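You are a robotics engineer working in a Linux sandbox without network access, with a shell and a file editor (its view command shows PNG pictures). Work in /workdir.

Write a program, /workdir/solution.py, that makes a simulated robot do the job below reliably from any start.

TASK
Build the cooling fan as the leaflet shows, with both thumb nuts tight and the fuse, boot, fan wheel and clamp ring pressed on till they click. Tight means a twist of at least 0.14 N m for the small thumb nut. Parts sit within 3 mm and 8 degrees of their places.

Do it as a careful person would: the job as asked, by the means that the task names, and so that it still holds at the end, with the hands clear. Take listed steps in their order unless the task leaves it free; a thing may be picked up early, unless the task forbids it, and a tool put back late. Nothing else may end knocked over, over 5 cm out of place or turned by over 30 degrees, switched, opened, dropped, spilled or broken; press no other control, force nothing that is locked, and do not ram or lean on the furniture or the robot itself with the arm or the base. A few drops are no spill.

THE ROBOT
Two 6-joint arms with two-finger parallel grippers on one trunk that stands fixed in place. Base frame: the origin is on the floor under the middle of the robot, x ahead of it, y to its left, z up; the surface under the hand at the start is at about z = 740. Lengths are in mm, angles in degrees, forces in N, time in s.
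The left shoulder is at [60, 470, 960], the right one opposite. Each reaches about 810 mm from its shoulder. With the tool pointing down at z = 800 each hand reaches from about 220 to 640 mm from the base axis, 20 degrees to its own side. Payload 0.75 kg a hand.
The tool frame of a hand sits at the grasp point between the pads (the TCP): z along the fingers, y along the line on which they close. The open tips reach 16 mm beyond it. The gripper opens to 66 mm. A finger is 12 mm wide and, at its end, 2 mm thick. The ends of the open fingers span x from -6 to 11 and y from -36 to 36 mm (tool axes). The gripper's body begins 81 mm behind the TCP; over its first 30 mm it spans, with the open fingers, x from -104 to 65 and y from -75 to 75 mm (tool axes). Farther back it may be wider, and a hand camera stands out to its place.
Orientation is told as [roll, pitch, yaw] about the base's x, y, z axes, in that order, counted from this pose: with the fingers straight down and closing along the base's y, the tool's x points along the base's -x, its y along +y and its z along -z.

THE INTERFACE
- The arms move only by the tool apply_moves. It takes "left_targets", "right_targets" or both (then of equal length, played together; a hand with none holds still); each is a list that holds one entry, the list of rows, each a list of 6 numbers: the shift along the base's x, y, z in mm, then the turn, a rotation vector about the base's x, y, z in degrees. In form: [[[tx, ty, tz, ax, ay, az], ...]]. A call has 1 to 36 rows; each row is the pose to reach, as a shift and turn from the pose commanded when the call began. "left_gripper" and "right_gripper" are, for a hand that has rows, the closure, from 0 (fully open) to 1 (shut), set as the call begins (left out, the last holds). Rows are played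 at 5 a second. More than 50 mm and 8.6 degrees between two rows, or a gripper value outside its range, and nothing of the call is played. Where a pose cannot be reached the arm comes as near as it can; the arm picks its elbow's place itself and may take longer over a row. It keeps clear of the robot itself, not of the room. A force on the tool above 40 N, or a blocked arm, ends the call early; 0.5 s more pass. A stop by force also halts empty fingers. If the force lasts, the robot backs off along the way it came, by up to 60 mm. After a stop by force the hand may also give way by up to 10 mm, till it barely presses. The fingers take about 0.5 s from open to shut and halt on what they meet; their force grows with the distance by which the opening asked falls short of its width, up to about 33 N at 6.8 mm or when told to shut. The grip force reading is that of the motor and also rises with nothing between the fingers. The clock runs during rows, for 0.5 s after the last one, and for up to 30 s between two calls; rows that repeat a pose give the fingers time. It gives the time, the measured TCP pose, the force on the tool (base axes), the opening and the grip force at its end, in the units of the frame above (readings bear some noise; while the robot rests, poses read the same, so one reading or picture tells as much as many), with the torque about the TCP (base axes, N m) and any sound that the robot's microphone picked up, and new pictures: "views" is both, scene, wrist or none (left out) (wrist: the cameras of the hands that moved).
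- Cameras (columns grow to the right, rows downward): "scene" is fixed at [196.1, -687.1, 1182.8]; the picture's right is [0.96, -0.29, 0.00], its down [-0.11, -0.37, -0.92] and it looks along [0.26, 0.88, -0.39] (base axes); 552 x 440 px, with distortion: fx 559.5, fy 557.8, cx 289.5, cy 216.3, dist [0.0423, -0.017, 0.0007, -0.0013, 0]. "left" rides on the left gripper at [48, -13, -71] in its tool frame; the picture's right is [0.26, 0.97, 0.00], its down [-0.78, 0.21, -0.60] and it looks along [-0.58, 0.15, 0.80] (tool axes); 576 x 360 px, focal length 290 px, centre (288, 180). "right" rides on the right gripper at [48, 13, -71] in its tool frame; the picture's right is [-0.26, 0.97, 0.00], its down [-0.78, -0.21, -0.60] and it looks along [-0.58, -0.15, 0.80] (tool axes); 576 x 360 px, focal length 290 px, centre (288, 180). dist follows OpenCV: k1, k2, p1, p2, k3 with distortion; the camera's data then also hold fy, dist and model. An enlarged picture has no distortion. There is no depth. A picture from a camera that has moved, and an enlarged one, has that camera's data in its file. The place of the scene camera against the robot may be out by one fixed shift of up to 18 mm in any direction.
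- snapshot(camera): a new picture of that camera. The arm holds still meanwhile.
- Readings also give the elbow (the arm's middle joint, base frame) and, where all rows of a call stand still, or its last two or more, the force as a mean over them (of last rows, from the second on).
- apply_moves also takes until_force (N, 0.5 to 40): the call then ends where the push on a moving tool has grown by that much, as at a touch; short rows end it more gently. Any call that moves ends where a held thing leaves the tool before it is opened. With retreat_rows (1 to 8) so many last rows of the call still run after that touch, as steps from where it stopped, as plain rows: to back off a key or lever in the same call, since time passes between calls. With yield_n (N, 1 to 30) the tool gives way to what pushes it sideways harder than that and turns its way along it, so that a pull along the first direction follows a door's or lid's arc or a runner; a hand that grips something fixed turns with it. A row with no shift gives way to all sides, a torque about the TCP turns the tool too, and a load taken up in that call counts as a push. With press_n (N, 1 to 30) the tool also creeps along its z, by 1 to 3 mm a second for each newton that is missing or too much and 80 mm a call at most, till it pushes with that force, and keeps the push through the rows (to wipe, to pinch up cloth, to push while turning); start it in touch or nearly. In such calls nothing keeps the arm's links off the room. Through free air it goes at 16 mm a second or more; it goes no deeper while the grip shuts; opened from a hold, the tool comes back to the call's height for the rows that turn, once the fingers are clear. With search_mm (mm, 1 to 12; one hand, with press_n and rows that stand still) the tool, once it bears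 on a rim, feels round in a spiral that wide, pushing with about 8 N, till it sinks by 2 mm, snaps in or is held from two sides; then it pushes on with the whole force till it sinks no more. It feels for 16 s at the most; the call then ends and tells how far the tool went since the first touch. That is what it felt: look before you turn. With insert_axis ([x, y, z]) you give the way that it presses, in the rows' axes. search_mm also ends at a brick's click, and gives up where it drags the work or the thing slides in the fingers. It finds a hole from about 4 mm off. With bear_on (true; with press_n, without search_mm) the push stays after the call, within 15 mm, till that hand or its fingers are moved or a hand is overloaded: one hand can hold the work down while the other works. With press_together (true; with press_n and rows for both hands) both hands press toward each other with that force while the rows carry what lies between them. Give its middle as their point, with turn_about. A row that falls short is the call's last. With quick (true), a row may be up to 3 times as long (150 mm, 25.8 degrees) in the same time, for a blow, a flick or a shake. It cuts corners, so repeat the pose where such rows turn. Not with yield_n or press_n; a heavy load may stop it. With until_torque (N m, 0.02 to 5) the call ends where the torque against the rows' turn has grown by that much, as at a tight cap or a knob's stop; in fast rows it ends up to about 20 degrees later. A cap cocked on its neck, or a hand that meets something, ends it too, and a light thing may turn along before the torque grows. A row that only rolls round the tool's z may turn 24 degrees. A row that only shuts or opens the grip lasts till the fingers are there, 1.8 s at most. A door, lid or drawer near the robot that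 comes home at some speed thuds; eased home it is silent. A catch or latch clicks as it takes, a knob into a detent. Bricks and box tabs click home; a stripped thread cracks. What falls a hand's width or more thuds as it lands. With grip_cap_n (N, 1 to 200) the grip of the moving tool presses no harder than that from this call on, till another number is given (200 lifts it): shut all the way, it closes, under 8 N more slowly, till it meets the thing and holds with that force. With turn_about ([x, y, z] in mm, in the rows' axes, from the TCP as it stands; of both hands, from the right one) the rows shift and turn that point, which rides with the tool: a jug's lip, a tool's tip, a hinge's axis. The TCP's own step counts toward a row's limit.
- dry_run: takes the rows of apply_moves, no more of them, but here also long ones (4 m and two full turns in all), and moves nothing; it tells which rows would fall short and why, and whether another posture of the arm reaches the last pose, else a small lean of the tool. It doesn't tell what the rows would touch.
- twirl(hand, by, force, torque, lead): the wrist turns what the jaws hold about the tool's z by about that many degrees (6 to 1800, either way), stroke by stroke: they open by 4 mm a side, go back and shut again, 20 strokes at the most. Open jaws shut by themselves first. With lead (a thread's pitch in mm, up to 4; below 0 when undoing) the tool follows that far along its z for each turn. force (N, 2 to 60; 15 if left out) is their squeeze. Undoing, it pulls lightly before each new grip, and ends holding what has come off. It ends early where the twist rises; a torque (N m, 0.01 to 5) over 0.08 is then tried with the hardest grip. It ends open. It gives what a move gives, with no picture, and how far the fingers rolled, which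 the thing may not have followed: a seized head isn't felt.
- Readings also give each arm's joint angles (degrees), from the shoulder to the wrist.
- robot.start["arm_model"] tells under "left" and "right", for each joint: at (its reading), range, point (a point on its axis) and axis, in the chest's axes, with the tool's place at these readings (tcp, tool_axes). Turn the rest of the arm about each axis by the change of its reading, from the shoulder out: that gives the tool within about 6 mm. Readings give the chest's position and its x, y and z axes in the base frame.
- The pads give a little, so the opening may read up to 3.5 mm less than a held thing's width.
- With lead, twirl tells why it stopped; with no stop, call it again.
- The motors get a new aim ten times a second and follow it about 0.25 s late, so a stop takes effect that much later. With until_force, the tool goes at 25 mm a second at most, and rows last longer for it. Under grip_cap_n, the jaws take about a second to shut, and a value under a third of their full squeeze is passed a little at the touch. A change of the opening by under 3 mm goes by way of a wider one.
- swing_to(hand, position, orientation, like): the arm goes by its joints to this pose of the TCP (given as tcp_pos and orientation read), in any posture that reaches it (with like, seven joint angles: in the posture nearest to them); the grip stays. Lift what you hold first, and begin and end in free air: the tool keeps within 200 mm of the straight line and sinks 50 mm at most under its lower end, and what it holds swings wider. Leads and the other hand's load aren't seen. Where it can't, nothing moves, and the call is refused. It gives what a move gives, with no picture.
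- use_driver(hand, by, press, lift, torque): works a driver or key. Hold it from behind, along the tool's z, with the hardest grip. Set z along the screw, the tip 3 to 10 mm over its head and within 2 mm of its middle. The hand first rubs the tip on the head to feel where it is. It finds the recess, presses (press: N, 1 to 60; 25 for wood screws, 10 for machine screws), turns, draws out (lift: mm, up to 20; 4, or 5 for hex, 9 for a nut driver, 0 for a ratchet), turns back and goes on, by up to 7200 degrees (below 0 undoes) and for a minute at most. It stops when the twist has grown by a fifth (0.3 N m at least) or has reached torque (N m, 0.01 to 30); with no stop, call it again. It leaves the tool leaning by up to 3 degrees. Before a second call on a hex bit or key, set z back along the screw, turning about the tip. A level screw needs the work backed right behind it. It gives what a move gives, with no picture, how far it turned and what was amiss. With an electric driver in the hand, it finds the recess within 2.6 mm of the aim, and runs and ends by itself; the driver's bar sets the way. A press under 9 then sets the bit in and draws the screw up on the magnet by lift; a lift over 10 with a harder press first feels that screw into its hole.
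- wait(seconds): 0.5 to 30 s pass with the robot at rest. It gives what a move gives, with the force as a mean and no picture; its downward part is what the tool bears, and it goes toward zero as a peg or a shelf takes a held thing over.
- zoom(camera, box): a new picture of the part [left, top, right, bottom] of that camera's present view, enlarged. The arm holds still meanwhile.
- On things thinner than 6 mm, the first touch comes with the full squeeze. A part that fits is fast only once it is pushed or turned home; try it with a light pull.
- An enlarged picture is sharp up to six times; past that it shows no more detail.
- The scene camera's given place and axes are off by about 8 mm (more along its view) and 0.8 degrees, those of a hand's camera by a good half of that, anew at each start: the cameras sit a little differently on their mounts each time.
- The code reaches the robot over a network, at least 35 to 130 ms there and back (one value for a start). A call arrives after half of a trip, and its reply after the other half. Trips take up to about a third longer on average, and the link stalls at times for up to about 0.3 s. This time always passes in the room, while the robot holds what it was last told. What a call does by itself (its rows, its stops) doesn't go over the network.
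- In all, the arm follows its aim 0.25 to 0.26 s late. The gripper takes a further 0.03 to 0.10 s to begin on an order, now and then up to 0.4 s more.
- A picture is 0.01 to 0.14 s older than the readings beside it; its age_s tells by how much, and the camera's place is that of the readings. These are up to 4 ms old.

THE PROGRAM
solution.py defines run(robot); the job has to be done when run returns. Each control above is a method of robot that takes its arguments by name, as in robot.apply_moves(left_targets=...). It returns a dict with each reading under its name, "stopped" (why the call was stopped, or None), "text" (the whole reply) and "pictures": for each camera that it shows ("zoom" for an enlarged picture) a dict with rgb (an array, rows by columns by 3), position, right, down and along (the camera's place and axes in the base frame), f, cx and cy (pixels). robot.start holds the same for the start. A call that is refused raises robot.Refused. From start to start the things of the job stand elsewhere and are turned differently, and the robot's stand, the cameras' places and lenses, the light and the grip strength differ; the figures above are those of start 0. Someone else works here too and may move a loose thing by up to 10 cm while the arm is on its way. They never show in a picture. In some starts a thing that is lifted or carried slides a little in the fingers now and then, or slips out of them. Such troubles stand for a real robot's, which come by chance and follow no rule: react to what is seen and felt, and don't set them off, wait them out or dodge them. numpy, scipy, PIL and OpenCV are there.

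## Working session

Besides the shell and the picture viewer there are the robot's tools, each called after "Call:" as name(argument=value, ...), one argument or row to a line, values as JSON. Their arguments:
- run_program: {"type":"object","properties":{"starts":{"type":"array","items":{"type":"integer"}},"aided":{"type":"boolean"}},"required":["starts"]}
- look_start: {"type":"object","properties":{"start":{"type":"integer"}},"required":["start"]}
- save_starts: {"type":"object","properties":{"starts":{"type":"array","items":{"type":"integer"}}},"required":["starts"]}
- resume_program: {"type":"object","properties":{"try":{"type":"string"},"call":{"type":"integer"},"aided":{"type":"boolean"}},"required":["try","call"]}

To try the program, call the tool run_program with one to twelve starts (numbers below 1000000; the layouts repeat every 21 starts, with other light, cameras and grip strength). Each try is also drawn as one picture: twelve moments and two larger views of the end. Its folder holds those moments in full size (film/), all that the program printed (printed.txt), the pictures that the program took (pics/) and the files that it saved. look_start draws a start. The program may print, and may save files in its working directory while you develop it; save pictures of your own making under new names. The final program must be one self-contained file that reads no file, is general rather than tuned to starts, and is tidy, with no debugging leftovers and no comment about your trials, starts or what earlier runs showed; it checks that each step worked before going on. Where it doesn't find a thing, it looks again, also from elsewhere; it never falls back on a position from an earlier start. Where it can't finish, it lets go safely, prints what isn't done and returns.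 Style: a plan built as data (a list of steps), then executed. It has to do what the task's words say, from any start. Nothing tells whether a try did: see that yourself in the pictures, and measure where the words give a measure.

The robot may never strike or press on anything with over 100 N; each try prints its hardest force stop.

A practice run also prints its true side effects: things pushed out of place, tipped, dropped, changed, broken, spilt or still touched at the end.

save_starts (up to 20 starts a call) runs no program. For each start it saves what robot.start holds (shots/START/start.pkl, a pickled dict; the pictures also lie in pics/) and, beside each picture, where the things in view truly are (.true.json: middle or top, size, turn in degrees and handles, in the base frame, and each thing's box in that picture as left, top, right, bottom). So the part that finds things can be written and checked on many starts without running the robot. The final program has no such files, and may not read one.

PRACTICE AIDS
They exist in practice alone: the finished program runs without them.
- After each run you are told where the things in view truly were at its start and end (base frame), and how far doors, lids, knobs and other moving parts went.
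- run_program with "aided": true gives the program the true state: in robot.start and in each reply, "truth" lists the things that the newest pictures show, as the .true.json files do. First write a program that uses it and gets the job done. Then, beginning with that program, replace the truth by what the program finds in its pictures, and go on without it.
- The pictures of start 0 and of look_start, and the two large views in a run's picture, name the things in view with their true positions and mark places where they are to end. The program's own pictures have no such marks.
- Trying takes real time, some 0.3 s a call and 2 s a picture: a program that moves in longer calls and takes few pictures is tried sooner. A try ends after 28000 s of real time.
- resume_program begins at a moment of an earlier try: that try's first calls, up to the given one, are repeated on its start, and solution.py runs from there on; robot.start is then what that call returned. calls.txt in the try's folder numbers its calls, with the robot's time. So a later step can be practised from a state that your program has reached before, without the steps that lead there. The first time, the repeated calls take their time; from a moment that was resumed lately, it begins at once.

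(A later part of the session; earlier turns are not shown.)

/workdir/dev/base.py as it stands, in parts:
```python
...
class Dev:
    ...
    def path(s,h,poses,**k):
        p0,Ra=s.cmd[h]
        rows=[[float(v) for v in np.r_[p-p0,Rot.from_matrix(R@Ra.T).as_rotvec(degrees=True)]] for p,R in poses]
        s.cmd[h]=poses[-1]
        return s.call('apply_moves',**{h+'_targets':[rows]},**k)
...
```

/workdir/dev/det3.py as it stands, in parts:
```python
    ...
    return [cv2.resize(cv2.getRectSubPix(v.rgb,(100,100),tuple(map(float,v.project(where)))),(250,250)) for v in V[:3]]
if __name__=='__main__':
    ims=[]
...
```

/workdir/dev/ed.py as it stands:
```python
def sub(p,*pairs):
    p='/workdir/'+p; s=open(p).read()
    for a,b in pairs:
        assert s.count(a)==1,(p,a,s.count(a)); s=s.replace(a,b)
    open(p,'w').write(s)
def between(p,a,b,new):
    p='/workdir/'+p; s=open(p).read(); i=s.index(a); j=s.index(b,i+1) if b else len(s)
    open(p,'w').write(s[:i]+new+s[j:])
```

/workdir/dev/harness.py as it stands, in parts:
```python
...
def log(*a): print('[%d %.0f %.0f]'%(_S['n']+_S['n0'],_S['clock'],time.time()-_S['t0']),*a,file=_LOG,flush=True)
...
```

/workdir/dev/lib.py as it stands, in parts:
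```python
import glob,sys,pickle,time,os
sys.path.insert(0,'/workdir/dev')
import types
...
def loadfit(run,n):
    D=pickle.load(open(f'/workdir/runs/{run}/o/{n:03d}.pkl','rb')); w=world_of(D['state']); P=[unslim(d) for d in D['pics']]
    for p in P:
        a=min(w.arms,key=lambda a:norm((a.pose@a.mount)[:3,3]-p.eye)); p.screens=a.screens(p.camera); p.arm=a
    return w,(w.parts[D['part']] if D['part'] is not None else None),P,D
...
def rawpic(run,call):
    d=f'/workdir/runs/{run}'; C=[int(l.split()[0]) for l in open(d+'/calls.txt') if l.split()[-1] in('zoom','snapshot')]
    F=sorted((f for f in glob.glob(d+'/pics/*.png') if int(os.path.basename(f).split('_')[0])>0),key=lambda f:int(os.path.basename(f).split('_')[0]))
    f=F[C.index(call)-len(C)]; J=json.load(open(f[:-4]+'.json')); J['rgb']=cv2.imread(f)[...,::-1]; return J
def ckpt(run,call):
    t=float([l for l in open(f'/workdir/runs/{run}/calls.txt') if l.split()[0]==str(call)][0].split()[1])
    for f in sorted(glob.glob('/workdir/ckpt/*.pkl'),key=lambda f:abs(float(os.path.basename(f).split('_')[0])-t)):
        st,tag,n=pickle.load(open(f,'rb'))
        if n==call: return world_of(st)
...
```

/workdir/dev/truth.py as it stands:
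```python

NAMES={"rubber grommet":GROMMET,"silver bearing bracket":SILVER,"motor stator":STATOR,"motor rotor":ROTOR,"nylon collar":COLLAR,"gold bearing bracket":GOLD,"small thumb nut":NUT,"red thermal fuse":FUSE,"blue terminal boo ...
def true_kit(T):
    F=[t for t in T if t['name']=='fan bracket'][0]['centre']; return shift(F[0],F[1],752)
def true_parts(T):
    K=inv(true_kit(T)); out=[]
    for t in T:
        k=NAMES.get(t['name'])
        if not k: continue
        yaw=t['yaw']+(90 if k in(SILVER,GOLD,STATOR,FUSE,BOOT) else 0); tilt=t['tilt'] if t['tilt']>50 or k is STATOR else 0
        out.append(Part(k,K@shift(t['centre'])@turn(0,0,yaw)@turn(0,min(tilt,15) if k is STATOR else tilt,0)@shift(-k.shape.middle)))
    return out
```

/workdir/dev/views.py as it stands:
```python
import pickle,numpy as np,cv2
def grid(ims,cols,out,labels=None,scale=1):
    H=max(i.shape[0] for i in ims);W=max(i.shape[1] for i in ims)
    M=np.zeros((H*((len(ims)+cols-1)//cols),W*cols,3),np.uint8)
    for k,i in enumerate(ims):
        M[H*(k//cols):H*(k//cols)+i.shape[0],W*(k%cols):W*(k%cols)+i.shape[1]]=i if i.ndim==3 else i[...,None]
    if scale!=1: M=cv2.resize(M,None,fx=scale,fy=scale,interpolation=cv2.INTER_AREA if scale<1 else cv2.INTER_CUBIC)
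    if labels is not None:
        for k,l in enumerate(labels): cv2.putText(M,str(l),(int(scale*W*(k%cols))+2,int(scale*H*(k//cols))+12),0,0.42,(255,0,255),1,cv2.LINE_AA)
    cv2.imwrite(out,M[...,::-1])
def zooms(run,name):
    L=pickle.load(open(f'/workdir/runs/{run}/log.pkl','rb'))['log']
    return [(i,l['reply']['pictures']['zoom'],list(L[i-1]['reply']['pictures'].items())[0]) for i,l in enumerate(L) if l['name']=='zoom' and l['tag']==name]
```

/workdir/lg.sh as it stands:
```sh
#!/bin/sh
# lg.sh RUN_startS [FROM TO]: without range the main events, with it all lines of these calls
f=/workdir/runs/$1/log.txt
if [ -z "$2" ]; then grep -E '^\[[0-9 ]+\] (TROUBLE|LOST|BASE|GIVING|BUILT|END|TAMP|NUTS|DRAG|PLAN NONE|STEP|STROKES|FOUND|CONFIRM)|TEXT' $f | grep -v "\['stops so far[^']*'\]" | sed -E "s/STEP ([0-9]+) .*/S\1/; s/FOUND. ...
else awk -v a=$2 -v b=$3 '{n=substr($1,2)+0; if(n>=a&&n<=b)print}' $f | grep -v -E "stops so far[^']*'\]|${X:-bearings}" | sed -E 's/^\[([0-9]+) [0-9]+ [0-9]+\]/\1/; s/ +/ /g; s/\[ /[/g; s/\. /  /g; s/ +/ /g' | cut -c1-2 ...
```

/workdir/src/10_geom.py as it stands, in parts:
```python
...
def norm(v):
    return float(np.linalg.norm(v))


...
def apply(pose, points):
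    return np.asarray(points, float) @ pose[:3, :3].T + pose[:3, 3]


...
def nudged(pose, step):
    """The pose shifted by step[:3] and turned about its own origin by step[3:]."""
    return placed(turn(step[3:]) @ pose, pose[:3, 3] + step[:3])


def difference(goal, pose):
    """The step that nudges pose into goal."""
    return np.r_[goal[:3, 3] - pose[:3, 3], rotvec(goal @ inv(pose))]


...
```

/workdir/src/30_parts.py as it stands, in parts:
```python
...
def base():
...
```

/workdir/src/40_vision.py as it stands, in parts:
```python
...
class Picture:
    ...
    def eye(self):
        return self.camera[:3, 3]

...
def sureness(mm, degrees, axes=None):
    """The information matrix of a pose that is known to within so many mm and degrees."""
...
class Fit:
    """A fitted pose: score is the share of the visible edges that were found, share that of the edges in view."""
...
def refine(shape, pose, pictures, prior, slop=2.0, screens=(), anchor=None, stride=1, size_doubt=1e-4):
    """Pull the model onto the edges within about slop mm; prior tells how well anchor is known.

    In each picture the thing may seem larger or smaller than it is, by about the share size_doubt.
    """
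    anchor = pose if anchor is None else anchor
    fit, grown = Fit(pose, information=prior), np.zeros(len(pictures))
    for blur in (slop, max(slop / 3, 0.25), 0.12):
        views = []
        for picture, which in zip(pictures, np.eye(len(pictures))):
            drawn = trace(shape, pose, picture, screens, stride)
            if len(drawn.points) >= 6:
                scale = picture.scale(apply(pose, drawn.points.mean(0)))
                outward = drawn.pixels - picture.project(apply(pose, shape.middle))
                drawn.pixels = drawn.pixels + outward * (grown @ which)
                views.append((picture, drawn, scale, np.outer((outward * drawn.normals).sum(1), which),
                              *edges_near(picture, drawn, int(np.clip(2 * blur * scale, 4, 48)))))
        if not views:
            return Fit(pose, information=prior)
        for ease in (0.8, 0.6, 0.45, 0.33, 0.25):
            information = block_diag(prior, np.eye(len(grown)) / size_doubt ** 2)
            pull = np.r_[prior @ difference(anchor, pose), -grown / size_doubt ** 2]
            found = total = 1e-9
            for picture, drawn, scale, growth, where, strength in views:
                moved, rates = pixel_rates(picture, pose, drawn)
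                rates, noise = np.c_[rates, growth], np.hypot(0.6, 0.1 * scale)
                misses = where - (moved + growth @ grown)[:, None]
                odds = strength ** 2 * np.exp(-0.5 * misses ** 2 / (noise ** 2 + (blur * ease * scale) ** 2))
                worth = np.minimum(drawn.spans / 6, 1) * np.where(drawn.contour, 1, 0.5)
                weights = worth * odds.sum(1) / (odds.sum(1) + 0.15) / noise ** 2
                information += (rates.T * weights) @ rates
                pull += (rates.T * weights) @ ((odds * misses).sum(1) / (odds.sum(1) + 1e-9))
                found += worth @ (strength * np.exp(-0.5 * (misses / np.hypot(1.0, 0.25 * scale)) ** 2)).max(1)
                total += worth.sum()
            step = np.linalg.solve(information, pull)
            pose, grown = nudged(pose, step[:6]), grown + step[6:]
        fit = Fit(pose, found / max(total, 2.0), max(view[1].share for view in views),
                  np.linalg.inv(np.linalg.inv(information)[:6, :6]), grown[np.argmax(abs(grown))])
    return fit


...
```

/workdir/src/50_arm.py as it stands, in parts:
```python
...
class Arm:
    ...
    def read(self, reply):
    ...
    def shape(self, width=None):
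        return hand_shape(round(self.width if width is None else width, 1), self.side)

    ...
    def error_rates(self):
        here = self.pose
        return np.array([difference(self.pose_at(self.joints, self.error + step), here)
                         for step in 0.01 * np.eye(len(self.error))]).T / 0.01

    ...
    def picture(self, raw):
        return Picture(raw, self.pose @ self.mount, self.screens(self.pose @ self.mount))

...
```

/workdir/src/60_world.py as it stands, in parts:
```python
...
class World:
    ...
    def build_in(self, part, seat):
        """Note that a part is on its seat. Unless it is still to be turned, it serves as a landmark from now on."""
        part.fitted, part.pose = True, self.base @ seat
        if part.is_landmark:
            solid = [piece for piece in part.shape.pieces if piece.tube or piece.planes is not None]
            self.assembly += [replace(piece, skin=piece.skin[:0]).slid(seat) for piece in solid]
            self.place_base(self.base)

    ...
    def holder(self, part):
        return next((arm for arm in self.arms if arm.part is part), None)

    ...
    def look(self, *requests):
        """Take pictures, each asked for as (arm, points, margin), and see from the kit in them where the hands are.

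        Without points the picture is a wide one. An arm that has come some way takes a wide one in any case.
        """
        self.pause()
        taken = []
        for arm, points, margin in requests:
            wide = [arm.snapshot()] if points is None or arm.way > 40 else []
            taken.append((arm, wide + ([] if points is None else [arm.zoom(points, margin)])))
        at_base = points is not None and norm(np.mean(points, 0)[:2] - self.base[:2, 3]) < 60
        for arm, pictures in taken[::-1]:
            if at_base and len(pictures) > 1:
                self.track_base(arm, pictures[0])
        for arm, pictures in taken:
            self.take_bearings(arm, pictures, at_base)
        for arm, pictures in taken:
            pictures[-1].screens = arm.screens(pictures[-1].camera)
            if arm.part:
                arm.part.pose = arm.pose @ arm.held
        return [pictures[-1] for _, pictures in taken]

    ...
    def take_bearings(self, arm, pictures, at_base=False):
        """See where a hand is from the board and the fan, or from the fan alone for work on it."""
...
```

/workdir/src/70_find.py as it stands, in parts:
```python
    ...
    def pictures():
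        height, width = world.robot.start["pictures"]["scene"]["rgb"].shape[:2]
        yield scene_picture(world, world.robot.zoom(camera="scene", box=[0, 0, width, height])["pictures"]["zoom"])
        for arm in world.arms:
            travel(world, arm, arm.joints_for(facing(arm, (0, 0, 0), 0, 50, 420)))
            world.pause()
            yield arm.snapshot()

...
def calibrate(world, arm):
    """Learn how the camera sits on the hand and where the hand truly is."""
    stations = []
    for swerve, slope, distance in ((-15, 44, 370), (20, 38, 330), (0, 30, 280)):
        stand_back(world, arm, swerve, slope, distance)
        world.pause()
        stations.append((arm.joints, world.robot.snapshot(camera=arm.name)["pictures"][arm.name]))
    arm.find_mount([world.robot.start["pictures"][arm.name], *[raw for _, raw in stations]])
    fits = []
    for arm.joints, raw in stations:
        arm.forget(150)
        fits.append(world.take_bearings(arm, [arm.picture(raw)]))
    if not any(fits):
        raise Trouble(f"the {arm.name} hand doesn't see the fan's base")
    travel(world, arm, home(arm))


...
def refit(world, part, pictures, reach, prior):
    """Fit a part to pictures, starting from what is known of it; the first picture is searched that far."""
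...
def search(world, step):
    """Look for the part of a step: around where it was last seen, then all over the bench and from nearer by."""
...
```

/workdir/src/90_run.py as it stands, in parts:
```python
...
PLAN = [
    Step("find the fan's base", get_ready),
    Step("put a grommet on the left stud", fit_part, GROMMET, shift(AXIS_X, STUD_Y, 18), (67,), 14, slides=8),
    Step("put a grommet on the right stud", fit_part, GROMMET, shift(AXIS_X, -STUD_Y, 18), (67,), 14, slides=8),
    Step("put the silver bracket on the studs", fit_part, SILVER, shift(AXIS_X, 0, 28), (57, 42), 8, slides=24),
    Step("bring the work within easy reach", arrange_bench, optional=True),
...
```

```bash
cd /workdir; sed -n 120,150p dev/lib.py; cd dev; export OMP_NUM_THREADS=1; cat > /tmp/t1.py <<'EOF'
import sys; sys.path.insert(0,'/workdir/dev')
from lib import *
import re
def cases(kinds):
  for f in sorted(glob.glob('/workdir/runs/03[6-9]*/log.txt')):
    L=open(f).read().split('\n'); run=f.split('/')[3]
    for i,l in enumerate(L):
        m=re.search(r'refit o(\d+) (.*) sc (\S+) sh (\S+) gr (\S+) .*TRUE d\[(.*?)\]',l)
        if m and m[2] in kinds and 'bearings' in L[i-1] and 'bearings' in L[i-2] and L[i-1].split()[0]==L[i-2].split()[0]==l.split()[0] and 'None' in L[i-2]+L[i-1]:
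            yield run,int(m[1]),int(l.split()[0][1:]),('None' in L[i-2],'None' in L[i-1]),m
if __name__=='__main__':
  for run,o,call,none,m in cases(sys.argv[1].split(',')):
    w,part,P,D=loadfit(run,o); k=none.index(True); arm=P[k].arm
    for p in w.parts:
        if p.is_landmark: w.build_in(p,min((s.seat for s in PLAN if s.kind is p.kind),key=lambda s:norm(apply(w.base@s,p.shape.middle)-p.middle)))
    C={int(l.split()[0]):l.split()[-1] for l in open(f'/workdir/runs/{run}/calls.txt')}
    c=call; S=[]
    while C[c] in('zoom','snapshot'): S.insert(0,c); c-=1
    z=[c for c in S if C[c]=='zoom'][k]; pics=[P[k]]
    if C[z-1]=='snapshot': pics.insert(0,arm.picture(rawpic(run,z-1)))
    b=arm.pose; sd=np.sqrt(np.diag(arm.error_rates()@arm.doubt@arm.error_rates().T))
    f=w.take_bearings(arm,pics)
    r=refit(w,part,P,4,Fit(D['after'],information=sureness(1.2,2)))
    print(run,o,m[2],none,len(pics),'sd',sd[:3].round(1),'old',m[3],m[5],m[6],'bear',f and round(f.score,2),difference(arm.pose,b)[:3].round(1),'new %.2f %.1f'%(r.score,100*r.grown),difference(r.pose,D['after'])[:3].round(1))
EOF
python /tmp/t1.py 'stator,fan wheel,clamp ring'
```

```text
    d=f'/workdir/runs/{run}'; C=[int(l.split()[0]) for l in open(d+'/calls.txt') if l.split()[-1] in('zoom','snapshot')]
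    F=sorted((f for f in glob.glob(d+'/pics/*.png') if int(os.path.basename(f).split('_')[0])>0),key=lambda f:int(os.path.basename(f).split('_')[0]))
    f=F[C.index(call)-len(C)]; J=json.load(open(f[:-4]+'.json')); J['rgb']=cv2.imread(f)[...,::-1]; return J
def ckpt(run,call):
    t=float([l for l in open(f'/workdir/runs/{run}/calls.txt') if l.split()[0]==str(call)][0].split()[1])
    for f in sorted(glob.glob('/workdir/ckpt/*.pkl'),key=lambda f:abs(float(os.path.basename(f).split('_')[0])-t)):
        st,tag,n=pickle.load(open(f,'rb'))
        if n==call: return world_of(st)
def survey(run,n=None):
    D=pickle.load(open(sorted(glob.glob(f'/workdir/runs/{run}/survey{n or "*"}.pkl'),key=os.path.getmtime)[0],'rb')); P=[]; w=world_of(D['state'])
    for d in D['pics']:
        p=unslim(d); side=1 if (inv(d['scr'][0])@d['camera'])[1,3]<0 else -1; p.screens=[(fingers(66.0),d['scr'][0]),(hand_shape(66.0,-side),d['scr'][1])]; P.append(p)
    return w,P
def crops(items,mm=16,size=300,cols=4,gamma=.6,k=0):
    ims=[];lab=[]
    for run,ns in items:
        for n in ns:
            d=pickle.load(open(f'/workdir/runs/{run}/o/{n:03d}.pkl','rb'))
            for e in (d['pics'] if k is None else d['pics'][k:k+1]):
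                e['rgb']=cv2.imdecode(e['rgb'],1); p=unslim(e); kind=[x for x in KIT if x.name==d['kind']][0]
                m=apply(d['after'],kind.shape.middle); c=p.project(m); r=int(p.scale(m)*mm)
                im=cv2.getRectSubPix(p.rgb,(2*r,2*r),(float(c[0]),float(c[1])))
                ims.append(cv2.resize((255*(im/255.)**gamma).astype(np.uint8),(size,size),interpolation=cv2.INTER_CUBIC)); lab.append(run[9:]+' %d'%n)
    grid(ims,cols,'/tmp/a.png',lab,1)
def fitpics(run,n):
    d=pickle.load(open(f'/workdir/runs/{run}/o/{n:03d}.pkl','rb')); P=[]
    for e in d['pics']:
        e['rgb']=cv2.imdecode(e['rgb'],1); P.append(unslim(e))
    return d,P
036_start1 37 stator (True, False) 2 sd [1. 1. 1.] old 0.75 -1.0 -3. -1.  1. bear None [0. 0. 0.] new 0.75 -1.0 [-0.  0.  0.]
036_start1 38 stator (True, False) 1 sd [1. 1. 1.] old 0.75 -1.3 -3. -0.  0. bear 0.37 [ 0.2  0.8 -0.5] new 0.68 -2.8 [-0.1  0.8  0.1]
036_start1 39 stator (True, False) 2 sd [1. 1. 1.] old 0.71 -1.3 -3. -0.  0. bear 0.77 [ 1.1  1.8 -0.2] new 0.70 -2.8 [0.3 1.5 0.3]
036_start11 30 stator (True, False) 2 sd [1.  1.  0.9] old 0.67 3.0  2.  2. -0. bear 0.71 [-0.1 -1.5 -1.9] new 0.59 -0.5 [-0.5 -1.1  0.2]
036_start11 118 fan wheel (True, False) 2 sd [0.8 0.8 0.8] old 0.65 1.0  0. -1.  0. bear 0.65 [-2.4  0.5  0.8] new 0.61 2.4 [-0.5  1.5  0.4]
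036_start11 121 fan wheel (False, True) 2 sd [0.6 0.6 0.6] old 0.69 0.8  1. -1.  1. bear 0.64 [-0.5 -0.  -0.3] new 0.66 0.9 [ 0.1 -0.1  0. ]
038_start2 54 stator (True, False) 2 sd [0.9 1.  0.9] old 0.73 1.0  1. -0.  0. bear 0.89 [-0.1 -0.2 -0.2] new 0.69 0.9 [-0.  -0.2 -0.1]
038_start2 55 stator (True, False) 1 sd [0.9 1.  0.9] old 0.71 0.7  1. -0.  1. bear 0.82 [-1.3 -0.2 -0.7] new 0.56 -2.1 [0.  0.1 0. ]
038_start2 56 stator (True, False) 2 sd [0.9 1.  0.9] old 0.74 1.1  1. -0. -0. bear 0.82 [-0.9 -0.3 -1.3] new 0.56 -2.9 [-0.  -0.2 -0.2]
038_start2 57 stator (True, False) 1 sd [0.9 1.  0.9] old 0.69 0.7  1. -1.  0. bear 0.73 [-0.9 -0.5 -1. ] new 0.55 2.5 [ 0.1 -0.4 -1.8]
038_start2 58 stator (False, True) 2 sd [0.9 1.  0.9] old 0.69 0.7  1. -0.  1. bear 0.79 [0.3 0.9 0.1] new 0.69 0.5 [-0.3  0.8  0.4]
038_start2 154 fan wheel (True, False) 2 sd [0.8 0.8 0.8] old 0.61 -0.7  0. -0.  0. bear 0.73 [-0.1 -0.9  1.9] new 0.58 3.9 [1.4 0.2 0.1]
038_start2 157 fan wheel (False, True) 2 sd [0.6 0.6 0.6] old 0.59 -0.1  1. -0. -1. bear 0.65 [0.2 0.4 1.2] new 0.70 1.2 [0.3 0.1 0.1]
038_start2 161 clamp ring (True, True) 2 sd [0.8 0.8 0.8] old 0.76 1.3  1. -0. -0. bear 0.71 [ 0.  -0.6  0.2] new 0.72 -1.8 [ 0.4 -0.7 -0.1]
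038_start2 163 clamp ring (True, False) 2 sd [0.5 0.5 0.5] old 0.66 6.6  0. -1.  1. bear 0.71 [-0.5  0.1 -0.8] new 0.76 -0.4 [ 0.2  0.4 -0.9]
038_start2 164 clamp ring (False, True) 2 sd [0.6 0.6 0.6] old 0.72 -1.9  0. -1. -0. bear 0.71 [-0.1  0.1 -0.3] new 0.71 -1.7 [-0.1 -0.1 -0.1]
038_start32 30 stator (True, False) 2 sd [1.  1.  0.9] old 0.67 1.5  1.  1. -0. bear 0.73 [-0.1 -1.9 -0.3] new 0.62 -1.0 [-0.3 -1.3  0.3]
038_start32 111 fan wheel (True, False) 2 sd [0.9 0.8 0.8] old 0.56 -1.9  1. -2.  0. bear 0.64 [-1.1 -0.2  1.2] new 0.60 0.7 [0.4 0.3 0. ]
038_start32 114 fan wheel (False, True) 2 sd [0.6 0.6 0.6] old 0.63 -0.7  2. -1. -0. bear 0.63 [-0.2  0.9 -0.4] new 0.59 -1.7 [-0.1  0.8  0.4]
038_start32 132 clamp ring (False, True) 1 sd [0.2 0.2 0.1] old 0.64 -2.7  2. -1. -0. bear None [0. 0. 0.] new 0.64 -2.8 [ 0. -0. -0.]
038_start32 135 clamp ring (True, False) 2 sd [0.5 0.5 0.5] old 0.79 0.9  1.  0. -1. bear 0.64 [-0.   0.3  0.2] new 0.79 1.2 [ 0.1  0.2 -0.1]
039_start14 45 stator (True, False) 2 sd [0.9 1.  1. ] old 0.60 -3.9 2. 1. 2. bear 0.69 [ 0.5 -0.6 -1.3] new 0.71 -0.4 [-0.7 -0.5 -1. ]
039_start14 47 stator (True, False) 1 sd [0.5 0.4 0.5] old 0.73 1.0  2. -0.  1. bear 0.73 [ 1.   0.6 -0.9] new 0.71 -1.1 [-0.3  0.7 -0.4]
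039_start14 127 fan wheel (True, True) 2 sd [0.8 0.8 0.8] old 0.60 1.5  1. -2.  1. bear 0.65 [-1.1  1.7  0. ] new 0.53 -0.9 [0.4 2.  0. ]
039_start14 130 fan wheel (False, True) 2 sd [0.6 0.6 0.6] old 0.64 -0.7  2. -1. -0. bear 0.62 [-0.5  1.6 -0.5] new 0.63 -1.1 [0.1 1.2 0.2]
039_start16 105 stator (True, False) 2 sd [0.9 0.9 0.9] old 0.59 -2.5 -2. -0.  1. bear 0.79 [0.5 0.1 1.3] new 0.69 -0.6 [ 2.3  0.1 -0.1]
039_start16 106 stator (True, False) 1 sd [0.9 0.9 0.9] old 0.58 -2.4 -2.  1.  1. bear 0.78 [ 0.2 -0.5  0.6] new 0.60 -1.4 [ 0.8 -0.7  0.2]
039_start16 107 stator (True, False) 2 sd [0.9 0.9 0.9] old 0.58 -2.3 -1.  0.  1. bear 0.78 [-0.1 -1.   0.9] new 0.59 -1.3 [ 0.7 -0.8  0.2]
039_start16 108 stator (True, False) 1 sd [0.9 0.9 0.9] old 0.57 -3.5 -2.  0.  1. bear 0.63 [ 0.3 -0.7  0.5] new 0.59 -2.5 [ 0.5 -0.7  0.3]
039_start16 109 stator (True, False) 2 sd [0.9 0.9 0.9] old 0.56 -3.8 -2.  0.  1. bear 0.79 [-0.  -0.1  0.5] new 0.57 -2.3 [ 0.3 -0.   0. ]
039_start16 110 stator (True, True) 2 sd [0.9 0.9 0.9] old 0.56 -3.7 -3.  0.  1. bear None [0. 0. 0.] new 0.56 -3.7 [ 0. -0. -0.]
039_start16 111 stator (True, False) 1 sd [0.9 0.9 0.9] old 0.57 -2.7 -2. -0.  0. bear 0.77 [ 0.3 -0.2  0.5] new 0.58 -1.8 [ 0.9 -0.2  0.1]
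039_start16 112 stator (True, False) 2 sd [0.9 0.9 0.9] old 0.54 -4.2 -3. -0.  1. bear 0.71 [ 0.6 -0.3  1.2] new 0.63 1.3 [ 3.9  0.2 -1.1]
039_start16 113 stator (True, False) 2 sd [0.9 0.9 0.9] old 0.54 -3.8 -2. -0.  1. bear 0.78 [ 0.2 -0.2  1.3] new 0.61 1.9 [ 4.   0.5 -1.3]
039_start16 114 stator (True, False) 1 sd [1.  0.9 0.9] old 0.55 -5.5 -2.  0.  1. bear 0.66 [ 0.2 -0.5  0. ] new 0.54 -5.5 [ 0.2 -0.4  0. ]
039_start16 115 stator (True, False) 2 sd [1.  1.  0.9] old 0.58 -4.8  1.  2. -1. bear 0.8 [ 1.2 -0.5  0.7] new 0.70 -0.9 [-0.1 -0.8  0.2]
039_start16 163 stator (True, False) 2 sd [0.9 0.9 0.9] old 0.61 0.8  1. -0.  2. bear 0.79 [-0.1  0.   0.3] new 0.63 1.6 [ 0.1 -0.2  0. ]
039_start16 164 stator (True, False) 1 sd [0.9 0.9 0.9] old 0.61 1.3 1. 0. 1. bear 0.76 [-0.  -0.5  0.1] new 0.64 1.3 [-0.1 -0.8  0.3]
039_start16 165 stator (True, False) 2 sd [0.9 0.9 0.9] old 0.63 1.5  1. -0.  1. bear 0.74 [-0.2  0.3 -0.8] new 0.57 -1.0 [0.2 0.  0.2]
```

```bash
cd /workdir; cp -r src /tmp/src_bak5; sed -n 1,30p src/40_vision.py; python - <<'EOF'
exec(open('/workdir/dev/ed.py').read())
sub('src/40_vision.py',('''    In each picture the thing may seem larger or smaller than it is, by about the share size_doubt.
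''','''    In each picture the thing may seem larger than it is by about the share size_doubt, and set aside by the picture's slack.
'''),
('''    fit, grown = Fit(pose, information=prior), np.zeros(len(pictures))
''','''    doubts = np.ravel([(size_doubt, picture.slack, picture.slack) for picture in pictures])
    fit, warps = Fit(pose, information=prior), 0 * doubts
'''),
('''                drawn.pixels = drawn.pixels + outward * (grown @ which)
                views.append((picture, drawn, scale, np.outer((outward * drawn.normals).sum(1), which),
''','''                warp = which @ warps.reshape(-1, 3)
                drawn.pixels = drawn.pixels + outward * warp[0] + scale * warp[1:]
                views.append((picture, drawn, scale, np.kron(which, np.c_[(outward * drawn.normals).sum(1), scale * drawn.normals]),
'''),
('''            information = block_diag(prior, np.eye(len(grown)) / size_doubt ** 2)
            pull = np.r_[prior @ difference(anchor, pose), -grown / size_doubt ** 2]
''','''            information = block_diag(prior, np.diag(1 / doubts ** 2))
            pull = np.r_[prior @ difference(anchor, pose), -warps / doubts ** 2]
'''),
('scale, growth, where, strength in views','scale, warping, where, strength in views'),
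('np.c_[rates, growth]','np.c_[rates, warping]'),
('moved + growth @ grown','moved + warping @ warps'),
('pose, grown = nudged(pose, step[:6]), grown + step[6:]','pose, warps = nudged(pose, step[:6]), warps + step[6:]'),
('grown[np.argmax(abs(grown))])','max(warps[::3], key=abs))'))
EOF
```

```text
# ---------------------------------------------------------------------------
# Fitting the models to the edges in pictures
# ---------------------------------------------------------------------------

BLACK_LEVEL = 45.0


class Picture:
    """A picture, with the pose of its camera and the solids that may hide things in it."""

    def __init__(self, raw, camera, screens=()):
        self.rgb = np.ascontiguousarray(raw["rgb"], np.uint8)
        self.focal = float(raw["f"])
        self.centre = np.array([raw["cx"], raw["cy"]], float) - 0.5
        self.size = np.array(self.rgb.shape[1::-1])
        self.camera = camera
        self.screens = list(screens)
        self.smooth = cv2.GaussianBlur(self.rgb.astype(np.float32), (0, 0), 0.8)
        self.fields = {}

    @property
    def eye(self):
        return self.camera[:3, 3]

    def project(self, points):
        local = apply(inv(self.camera), points)
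        return local[..., :2] / np.maximum(local[..., 2:], 1e-3) * self.focal + self.centre

    def scale(self, point):
        """Pixels per mm at a point."""
```

```bash
cd /workdir; python - <<'EOF'
exec(open('/workdir/dev/ed.py').read())
sub('src/40_vision.py',('''    """A picture, with the pose of its camera and the solids that may hide things in it."""
''','''    """A picture, with the pose of its camera, the solids that may hide things in it and how many mm it may be out."""
'''),('''        self.camera = camera
''','''        self.camera, self.slack = camera, 1e-3
'''))
EOF
cd dev; export OMP_NUM_THREADS=1; cat > /tmp/t2.py <<'EOF'
import sys; sys.path.insert(0,'/workdir/dev')
from lib import *
import re
def cases(pat):
  for f in sorted(glob.glob('/workdir/runs/%s*/log.txt'%pat)):
    L=open(f).read().split('\n'); run=f.split('/')[3]
    for i,l in enumerate(L):
        m=re.search(r'refit o(\d+) (.*) sc (\S+) sh (\S+) gr (\S+) .*TRUE d\[(.*?)\]',l)
        if m and 'bearings' in L[i-1] and 'bearings' in L[i-2] and L[i-1].split()[0]==L[i-2].split()[0]==l.split()[0]:
            yield run,int(m[1]),int(l.split()[0][1:]),('None' in L[i-2],'None' in L[i-1]),m
out=[]
for run,o,call,none,m in cases(sys.argv[1]):
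    w,part,P,D=loadfit(run,o); arm=w.holder(part)
    if not arm or len(P)!=2: continue
    d=np.array(m[6].split(),float); row=[]
    for good,bad in ((1e-3,1e-3),(0.25,1.2)):
        for p,n in zip(P,none): p.slack=bad if n else good
        r=refit(w,part,P,4,Fit(D['before'],information=sureness((1.2,1,1),(1.5,4,1.5),arm.pose)))
        row.append(np.r_[r.score,100*r.grown,d+apply(r.pose,part.shape.middle)-apply(D['after'],part.shape.middle)])
    out.append((run,o,m[2],none,np.array(row)))
pickle.dump(out,open('/tmp/t2_%s.pkl'%sys.argv[1],'wb'))
EOF
(python /tmp/t2.py 038 & python /tmp/t2.py 039; wait); python - <<'EOF'
import pickle,numpy as np,collections
np.set_printoptions(precision=2,suppress=True,linewidth=200)
O=pickle.load(open('/tmp/t2_038.pkl','rb'))+pickle.load(open('/tmp/t2_039.pkl','rb'))
bias={r:np.median([o[4][0,2:] for o in O if o[0]==r and not any(o[3])],0) for r in {o[0] for o in O}}
S=collections.defaultdict(list)
for r,n,k,none,a in O:
    a=a.copy(); a[:,2:]-=bias[r]
    if abs(a[:,2:]).max(1).min()<4: S[k,any(none)].append(a)
    if k=='stator' and any(none): print(r,n,a[0],a[1])
for k in sorted(S):
    a=np.array(S[k]); print(k,len(a),'score',a[:,:,0].mean(0),'gr',a[:,:,1].std(0),'rms',np.sqrt((a[:,0,2:]**2).mean(0)),np.sqrt((a[:,1,2:]**2).mean(0)))
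EOF
```

```text
038_start2 54 [ 0.73  1.01 -0.    0.   -0.  ] [ 0.75 -0.45 -0.71  0.64  0.18]
038_start2 55 [ 0.71  0.7  -0.   -0.01  1.  ] [ 0.74 -0.19 -0.82  0.66  1.12]
038_start2 56 [ 0.74  1.1  -0.    0.   -0.  ] [ 0.74  0.41 -0.49  0.26  0.24]
038_start2 57 [ 0.69  0.67 -0.   -1.    0.  ] [ 0.72  0.91  0.06 -1.16  0.16]
038_start32 30 [ 0.68  1.51 -0.    1.02 -0.02] [ 0.69  1.38  1.57  1.92 -0.25]
039_start14 45 [ 0.6  -3.85  1.    1.    1.99] [ 0.74  0.66 -0.11  0.41  2.44]
039_start14 47 [0.73 1.08 1.04 0.02 0.99] [ 0.73 -0.81  0.4  -0.76  1.37]
039_start16 105 [ 0.58 -2.38 -1.81  0.05  0.86] [ 0.72 -0.7  -0.98  0.35  0.06]
039_start16 106 [ 0.59 -2.43 -2.01  1.01  0.99] [ 0.72 -0.4  -0.82  1.66  0.15]
039_start16 107 [ 0.58 -2.27 -1.01  0.01  0.99] [ 0.72 -0.05  0.26  0.98 -0.04]
039_start16 108 [ 0.31  3.45  1.76 -0.28 -3.06] [ 0.31  3.69  1.73 -1.68 -2.57]
039_start16 109 [ 0.56 -3.76 -2.01  0.01  0.99] [ 0.72 -0.52  0.38  0.49 -0.84]
039_start16 110 [ 0.57 -3.72 -3.01  0.01  0.99] [ 0.72 -1.25 -1.41  0.49 -0.01]
039_start16 111 [ 0.57 -2.67 -2.01  0.01 -0.01] [ 0.71  0.48  0.    0.37 -1.09]
039_start16 112 [ 0.37  1.73  0.69  0.56 -1.68] [ 0.58  0.95 -1.03  1.58 -2.57]
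039_start16 113 [ 0.55 -3.78 -2.01  0.01  0.99] [ 0.71  0.76  1.35  0.53 -0.57]
039_start16 114 [ 0.27 -1.23  0.69  0.57 -1.6 ] [ 0.29 -2.62  0.1   1.34 -2.4 ]
039_start16 115 [ 0.54 -2.58 -1.47  1.53 -0.46] [ 0.72  0.95  0.27  1.58 -1.29]
039_start16 163 [0.61 0.85 0.99 0.01 1.99] [0.73 1.41 0.53 0.52 1.52]
039_start16 164 [0.61 1.27 0.99 0.01 0.99] [0.72 1.57 0.4  0.76 0.7 ]
039_start16 165 [0.63 1.46 0.99 0.01 0.99] [0.73 1.56 0.28 0.71 0.95]
('boot', False) 12 score [0.78 0.81] gr [2.02 2.16] rms [0.78 1.11 0.57] [0.8  1.13 0.59]
('clamp ring', False) 12 score [0.75 0.76] gr [1.77 2.71] rms [0.87 0.64 0.5 ] [0.84 0.57 0.59]
('clamp ring', True) 3 score [0.69 0.77] gr [4.2  1.91] rms [0.74 0.6  0.06] [0.95 0.67 0.66]
('collar', False) 12 score [0.73 0.76] gr [2.18 0.55] rms [1.03 0.81 0.79] [0.89 0.74 0.8 ]
('fan wheel', False) 9 score [0.63 0.66] gr [0.74 0.7 ] rms [0.74 1.24 0.88] [0.9  1.4  1.09]
('fan wheel', True) 3 score [0.59 0.66] gr [1.41 0.29] rms [0.58 1.63 0.57] [0.88 1.42 0.9 ]
('fuse', False) 12 score [0.82 0.83] gr [1.17 1.86] rms [0.57 1.07 0.7 ] [0.58 1.08 0.71]
('gold bracket', False) 11 score [0.68 0.7 ] gr [0.62 0.57] rms [0.85 0.73 0.67] [0.95 0.76 0.77]
('gold bracket', True) 1 score [0.75 0.75] gr [0. 0.] rms [0.99 0.01 0.99] [0.81 0.96 1.61]
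('grommet', False) 24 score [0.81 0.82] gr [1.78 0.55] rms [0.5  0.41 0.57] [0.51 0.38 0.59]
('rotor', False) 12 score [0.67 0.68] gr [0.98 1.02] rms [1.26 0.83 0.31] [1.25 0.84 0.41]
('silver bracket', False) 12 score [0.69 0.71] gr [1.27 0.69] rms [1.19 0.64 0.64] [1.17 0.59 0.68]
('stator', False) 3 score [0.67 0.7 ] gr [0.68 0.76] rms [0.58 0.59 0.59] [0.53 0.55 0.81]
('stator', True) 21 score [0.58 0.68] gr [2.25 1.27] rms [1.39 0.58 1.24] [0.83 1.03 1.31]
('thumb nut', False) 24 score [0.7  0.73] gr [1.85 0.89] rms [0.82 1.12 0.61] [0.77 1.13 0.56]
```

```bash
cd /workdir; python - <<'EOF'
exec(open('/workdir/dev/ed.py').read())
sub('src/60_world.py',('''        for arm, pictures in taken:
            self.take_bearings(arm, pictures, at_base)
''','''        for arm, pictures in taken:
            is_sure = self.take_bearings(arm, pictures, at_base)
            if at_base and not is_sure and len(pictures) > 1:
                self.take_bearings(arm, pictures)
            if len(taken) > 1:
                pictures[-1].slack = 0.2 if is_sure else 1.0
'''))
EOF
X='bearings|edge|glide|wiggle' N=100 ./lg.sh 039_start16 1107 1283 | grep -v "^1216 refit\|travel\|CHECK" | cut -c1-180; X='bearings|edge|glide|wiggle' N=100 ./lg.sh 039_start14 380 473 | grep -v "travel\|CHECK" | cut -c1-180
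```

```text
1107 PLAN rotor [92 -133 41.] T0 right (0, 0, 70) az 37 lean 55 -> [-11 -0 30.] T0 az 44 lean 55 [52 65 36 -16 25 17.] 0.0 0.2s
1111 refit o167 rotor sc 0.66 sh 0.24 gr -1.7 [96.3 -131.2 -0.3] tilt 0 [-0 0.] yaw -10.5 moved [4.4 2 -0.4 -0.3 0.3 -0 ] TRUE d[5 2 -0.] T0 Y131 z[0 82.]
1114 refit o168 rotor sc 0.85 sh 0.34 gr 1.6 [94.3 -132.4 -0.1] tilt 2 [2.1 1.2] yaw -5.3 moved [-2 -1.2 0.3 -1.2 2.1 -0 ] TRUE d[5 1 -0.] T0 Y131 z[0 82.]
1118 grip 0.0 -> 4.3 7.4 moved [-0.1 -0.7 -0.7 0 0.1 -0 ]
1119 grip 0.0 -> 4.1 20.0 moved [0.1 -0.1 -0.1 0 0 0.1]
1124 refit o169 rotor sc 0.78 sh 0.55 gr 3.1 [95.3 -132.7 35.5] tilt 4 [-3.3 -2.5] yaw 37.0 moved [-1.6 -1.1 -0.7 2.8 -3.5 0 ] TRUE d[1 -1 -1.] T1 Y134 z[35 118.]
1125 PLAN rotor [93 -134 77.] T4 right (0, 0, 70) az -140 lean 46 -> [-200 -381 3.] T90 az -91 lean 39 [54 53 76 -25 85 -27.] 18.8 0.2s
1129 refit o170 rotor sc 0.73 sh 0.92 gr 1.5 [-199.8 -372.1 -3.6] tilt 62 [-0 50.5] yaw 121.8 moved [0.2 8.9 -34.4 28.2 0 -0 ] TRUE d[1 -3 1.] T61 Y-175 z[-20 51.]
1137 grip 11.3 -> 11.3 0.0 moved [-0.1 -0.7 -0.6 -0 -0.2 0 ]
1141 refit o171 rotor sc 0.76 sh 1.00 gr 1.1 [-200.2 -369.5 2.3] tilt 90 [0.1 57.3] yaw 179.9 moved [-0.3 4.3 6.3 -28.2 0.1 -0 ] TRUE d[1 -3 -1.] T90 Y180 z[-15 21.]
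1142 PLAN rotor [-200 -328 2.] T90 right (0, 0, 70) az -90 lean 29 -> [-11 -0 30.] T0 az 44 lean 60 [52 63 43 -26 15 27.] 0.0 0.1s
1145 refit o172 rotor sc 0.80 sh 0.74 gr 0.8 [-200.1 -369.4 3 ] tilt 90 [-0 57.3] yaw -179.5 moved [0.1 0.1 0.7 -0.1 0 0.1] TRUE d[1 -3 -0.] T90 Y180 z[-15 21.]
1149 refit o173 rotor sc 0.82 sh 0.62 gr 1.0 [-199.8 -369.3 3.3] tilt 90 [-0.2 57.3] yaw 178.4 moved [0.3 0.1 0.4 0.4 0 0.2] TRUE d[1 -3 1.] T90 Y180 z[-15 21.]
1152 grip 0.0 -> 4.8 5.7 moved [-1.6 -0.4 -2.2 0.2 0.2 0 ]
1153 grip 0.0 -> 4.8 5.9 moved [-0 -0.1 -0.1 -0.1 0 0 ]
1158 refit o174 rotor sc 0.79 sh 1.00 gr 1.5 [-200.4 -346.9 -10.8] tilt 39 [-1.1 35.8] yaw 89.2 moved [0.8 22.9 -51.1 51.4 0.3 1.1] TRUE d[1 -3 1.] T41 Y-171 z[-22 63.]
1159 PLAN NONE rotor [-200.6 -347.1 -10.6] tilt 39 [-1.1 35.8] yaw 89.2
1163 refit o175 rotor sc 0.75 sh 0.96 gr -2.7 [-285.2 -122 -9.1] tilt 5 [-2 -4.3] yaw 63.1 moved [5.2 13.5 6.7 12.1 -5.1 0 ] TRUE d[-2 -3 3.] T5 Y165 z[-13 71.]
1170 grip 11.3 -> 11.3 0.0 moved [0.9 -3 -5.4 -0.7 -0.1 -0.1]
1174 refit o176 rotor sc 0.30 sh 1.00 gr -4.5 [-297.4 -150.6 -13.7] tilt 9 [3.2 7.9] yaw 60.8 moved [-10.3 -13.8 -1.9 0.4 0.2 -0.1] TRUE d[13 23 24.] T90 Y150 z[-16 22.]
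1174 inspect -> False
1174 LOST rotor [-285 -131 29.]
1174 TROUBLE Trouble("the rotor isn't where it was") ['carry_out', 'action', 'fit_part', 'put_away', 'put_down', 'keep_in_sight']
1216 FOUND rotor [-309 -169 5.] T90 MISSING []
1217 PLAN rotor [-309 -169 5.] T90 right (0, 0, 70) az 107 lean 38 -> [-11 -0 30.] T0 az 59 lean 65 [47 63 49 69 14 104.] 0.0 0.6s
1221 refit o193 rotor sc 0.75 sh 1.00 gr -1.1 [-288.2 -134.5 3 ] tilt 91 [-28.8 -49.5] yaw 150.3 moved [0.1 -0.8 -1.3 0.9 -0.5 -0 ] TRUE d[-1 -2 -0.] T90 Y150 z[-16 22.]
1224 refit o194 rotor sc 0.77 sh 0.90 gr -3.7 [-289.2 -138.3 4.8] tilt 89 [-28.7 -49.6] yaw 149.7 moved [-0.6 -2.9 1.3 -0.5 0.3 0.1] TRUE d[-2 -6 2.] T90 Y150 z[-16 22.]
1230 grip 0.0 -> 4.6 6.7 moved [1.1 -0.6 -1 -0.1 0 -0.2]
1231 grip 0.0 -> 4.1 20.2 moved [-0 0.2 0.2 0 0 0.1]
1236 refit o195 rotor sc 0.52 sh 0.33 gr -0.8 [-290.9 -135.6 38 ] tilt 88 [-25.8 -51.1] yaw -23.1 moved [-2.8 1.3 -0.5 -2 1.1 3 ] TRUE d[-0 -4 5.] T83 Y155 z[13 56.]
1237 PLAN rotor [-309 -172 40.] T88 right (0, 0, 70) az 63 lean 149 -> [-11 -0 30.] T0 az 60 lean 61 [47 64 43 44 18 131.] 0.0 0.1s
1246 refit o196 rotor sc 0.68 sh 0.92 gr 2.1 [-7.4 7.3 62.9] tilt 5 [0.4 -5.1] yaw -120.2 moved [2.1 8.9 -3 5.1 -1 -0.1] TRUE d[2 -0 -0.] T5 Y9 z[62 146.]
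1246 TROUBLE Trouble('the rotor has slid in the fingers') ['carry_out', 'action', 'fit_part', 'arrive', 'make_sure']
1250 PLAN rotor [-7 4 136.] T5 right (0, 0, 70) az 93 lean 61 -> [-11 0 30.] T0 az 44 lean 56 [53 63 42 -23 20 -157.] 0.0 0.1s
1258 refit o197 rotor sc 0.73 sh 0.92 gr -1.8 [-10.5 -0.5 65.8] tilt 0 [0.1 0.3] yaw -134.6 moved [0.1 0.3 -1.6 -0.4 0.1 0 ] TRUE d[1 -0 -0.] T1 Y-9 z[66 148.]
1263 refit o198 rotor sc 0.68 sh 0.90 gr -2.8 [-14.1 -0.1 50.7] tilt 0 [-0.2 0.2] yaw -133.8 moved [-0.3 -0.3 0.6 -0.3 0.2 -0 ] TRUE d[1 0 -0.] T1 Y-8 z[51 133.]
1274 refit o199 rotor sc 0.66 sh 0.74 gr -4.4 [-12.2 0.8 37.7] tilt 2 [-1.5 -0.9] yaw -132.7 moved [0.7 0.5 -1.1 0.1 -0.5 -0 ] TRUE d[1 0 -0.] T2 Y-8 z[37 120.]
1277 grip 11.3 -> 11.3 0.0 moved [-0.5 0.6 -0.6 -0.2 -0.1 0.2]
1283 refit o200 rotor sc 0.74 sh 0.76 gr -2.6 [-11.3 -0.2 29.8] tilt 0 [0.1 -0.3] yaw -128.7 moved [0.4 -0.5 0.3 0.3 0.1 0 ] TRUE d[1 -0 -0.] T0 Y-9 z[30 112.]
1283 check_seat -> 0.3550247393256214
1283 STEP 7 put the collar on the shaft
380 DRAG over 4 None [0 0 0.] base [-25.3 -30.8] -7.7
380 STEP 5 put the stator on the studs
381 PLAN stator [71 246 21.] T1 left (26, 0, 21.3) az -94 lean 30 -> [-247 47 -8.] T11 az 30 lean 19 [-70 42 83 21 60 67.] 52 0.6s
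385 refit o037 stator sc 0.75 sh 1.00 gr -0.1 [70.4 229.2 8.7] tilt 1 [0.5 1 ] yaw 84.7 moved [0.8 -0.1 -1.1 0 0.8 -0.4] TRUE d[0 1 -0.] T1 Y-5 z[0 41.]
388 refit o038 stator sc 0.74 sh 1.00 gr -0.3 [71 229.2 8.8] tilt 1 [0.7 0.9] yaw 84.7 moved [0.6 0.1 0.1 0.1 0.2 0.1] TRUE d[1 1 -0.] T1 Y-5 z[0 41.]
392 grip 0.0 -> 38.0 4.2 moved [-0 -0.2 -0.3 -0.3 -0.1 -0.1]
393 grip 0.0 -> 37.6 32.5 moved [-0.2 -0.1 0.3 0.2 -0 -0.1]
403 refit o039 stator sc 0.72 sh 0.95 gr 1.2 [23.8 276.8 49.7] tilt 0 [-0 0.1] yaw 84.5 moved [-0.2 -0.6 -1.4 0.5 -0.2 -0.2] TRUE d[0 1 -1.] T1 Y-6 z[41 82.]
404 PLAN stator [26 294 63.] T0 left (26, 0, 21.3) az -95 lean 30 -> [-247 47 -8.] T11 az 29 lean 19 [-70 42 83 22 59 66.] 52 0.6s
409 refit o040 stator sc 0.70 sh 0.95 gr -0.9 [-250.6 46.1 12.8] tilt 11 [9.8 5.2] yaw -150.4 moved [0.6 0.6 -1.7 0.2 0.5 -0.2] TRUE d[1 -1 3.] T11 Y120 z[-3 50.]
414 grip 44.5 -> 44.5 0.1 moved [-0.3 0.6 -3.2 -0 -0 0.4]
418 refit o041 stator sc 0.75 sh 0.97 gr 0.7 [-248.4 45.4 -7.4] tilt 12 [10 5.9] yaw -150.3 moved [-0.5 -0.2 0.8 -0.5 0.6 -0.3] TRUE d[-1 -2 1.] T11 Y120 z[-20 33.]
419 PLAN stator [-261 38 6.] T11 left (26, 0, 22.6) az -150 lean 56 -> [-37 -29 40.] T0 az -7 lean 45 [-54 62 44 42 47 -70.] 16.0 0.3s
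423 refit o042 stator sc 0.79 sh 0.83 gr -0.6 [-247.5 46.8 -6.9] tilt 12 [9.7 6.1] yaw -150.0 moved [0.7 1.5 1.4 -0.4 0.1 0.4] TRUE d[0 -0 2.] T11 Y120 z[-20 33.]
426 refit o043 stator sc 0.77 sh 0.90 gr -1.0 [-247.3 46.8 -6.9] tilt 12 [9.7 6.1] yaw -150.0 moved [0.2 -0 -0 -0.2 0.1 -0.1] TRUE d[0 -0 2.] T11 Y120 z[-20 33.]
429 grip 0.0 -> 38.0 4.6 moved [-0.2 -0.4 0 -0.3 0.1 -0.1]
430 grip 0.0 -> 37.6 32.4 moved [0 -0 -0.1 -0.1 0.1 0 ]
435 refit o044 stator sc 0.76 sh 0.94 gr 0.6 [-249.5 46.6 30.4] tilt 11 [9.4 6.2] yaw -150.3 moved [-1.3 -1 -0.3 -0.1 -0.2 0.2] TRUE d[-1 -0 1.] T11 Y120 z[17 70.]
436 PLAN stator [-262 40 45.] T11 left (26, 0, 22.6) az -149 lean 57 -> [-37 -29 40.] T0 az -7 lean 45 [-54 61 46 44 46 -71.] 16.0 0.1s
445 refit o045 stator sc 0.60 sh 0.94 gr -3.9 [-37.6 -30.2 106.8] tilt 1 [0.7 0.5] yaw -8.0 moved [0.9 0.1 -0.4 -0.2 0.5 -0.2] TRUE d[2 1 2.] T0 Y-98 z[96 136.]
451 refit o046 stator sc 0.71 sh 0.93 gr 1.3 [-38.1 -29.1 90.1] tilt 1 [0.5 -0.5] yaw -7.6 moved [-0.5 0.1 0.2 -0.1 -0.3 -0.2] TRUE d[2 -0 0.] T1 Y-98 z[80 121.]
458 refit o047 stator sc 0.73 sh 0.94 gr 1.0 [-37.3 -29.1 77.1] tilt 1 [0.8 -1 ] yaw -7.0 moved [-0.3 -0.1 0.2 0.1 -0 0.2] TRUE d[2 -0 1.] T1 Y-97 z[67 108.]
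467 grip 44.6 -> 44.5 0.1 moved [1.2 1.6 0.1 0.5 0.1 -0.2]
473 refit o048 stator sc 0.69 sh 0.98 gr -0.4 [-38 -28.4 40.1] tilt 0 [-0.2 0.2] yaw -7.5 moved [-0.5 0.6 0.1 -0.2 -0.2 0.3] TRUE d[2 0 1.] T0 Y-97 z[32 71.]
473 check_seat -> 0.33046538210941634
473 STEP 6 set the rotor into the stator
```

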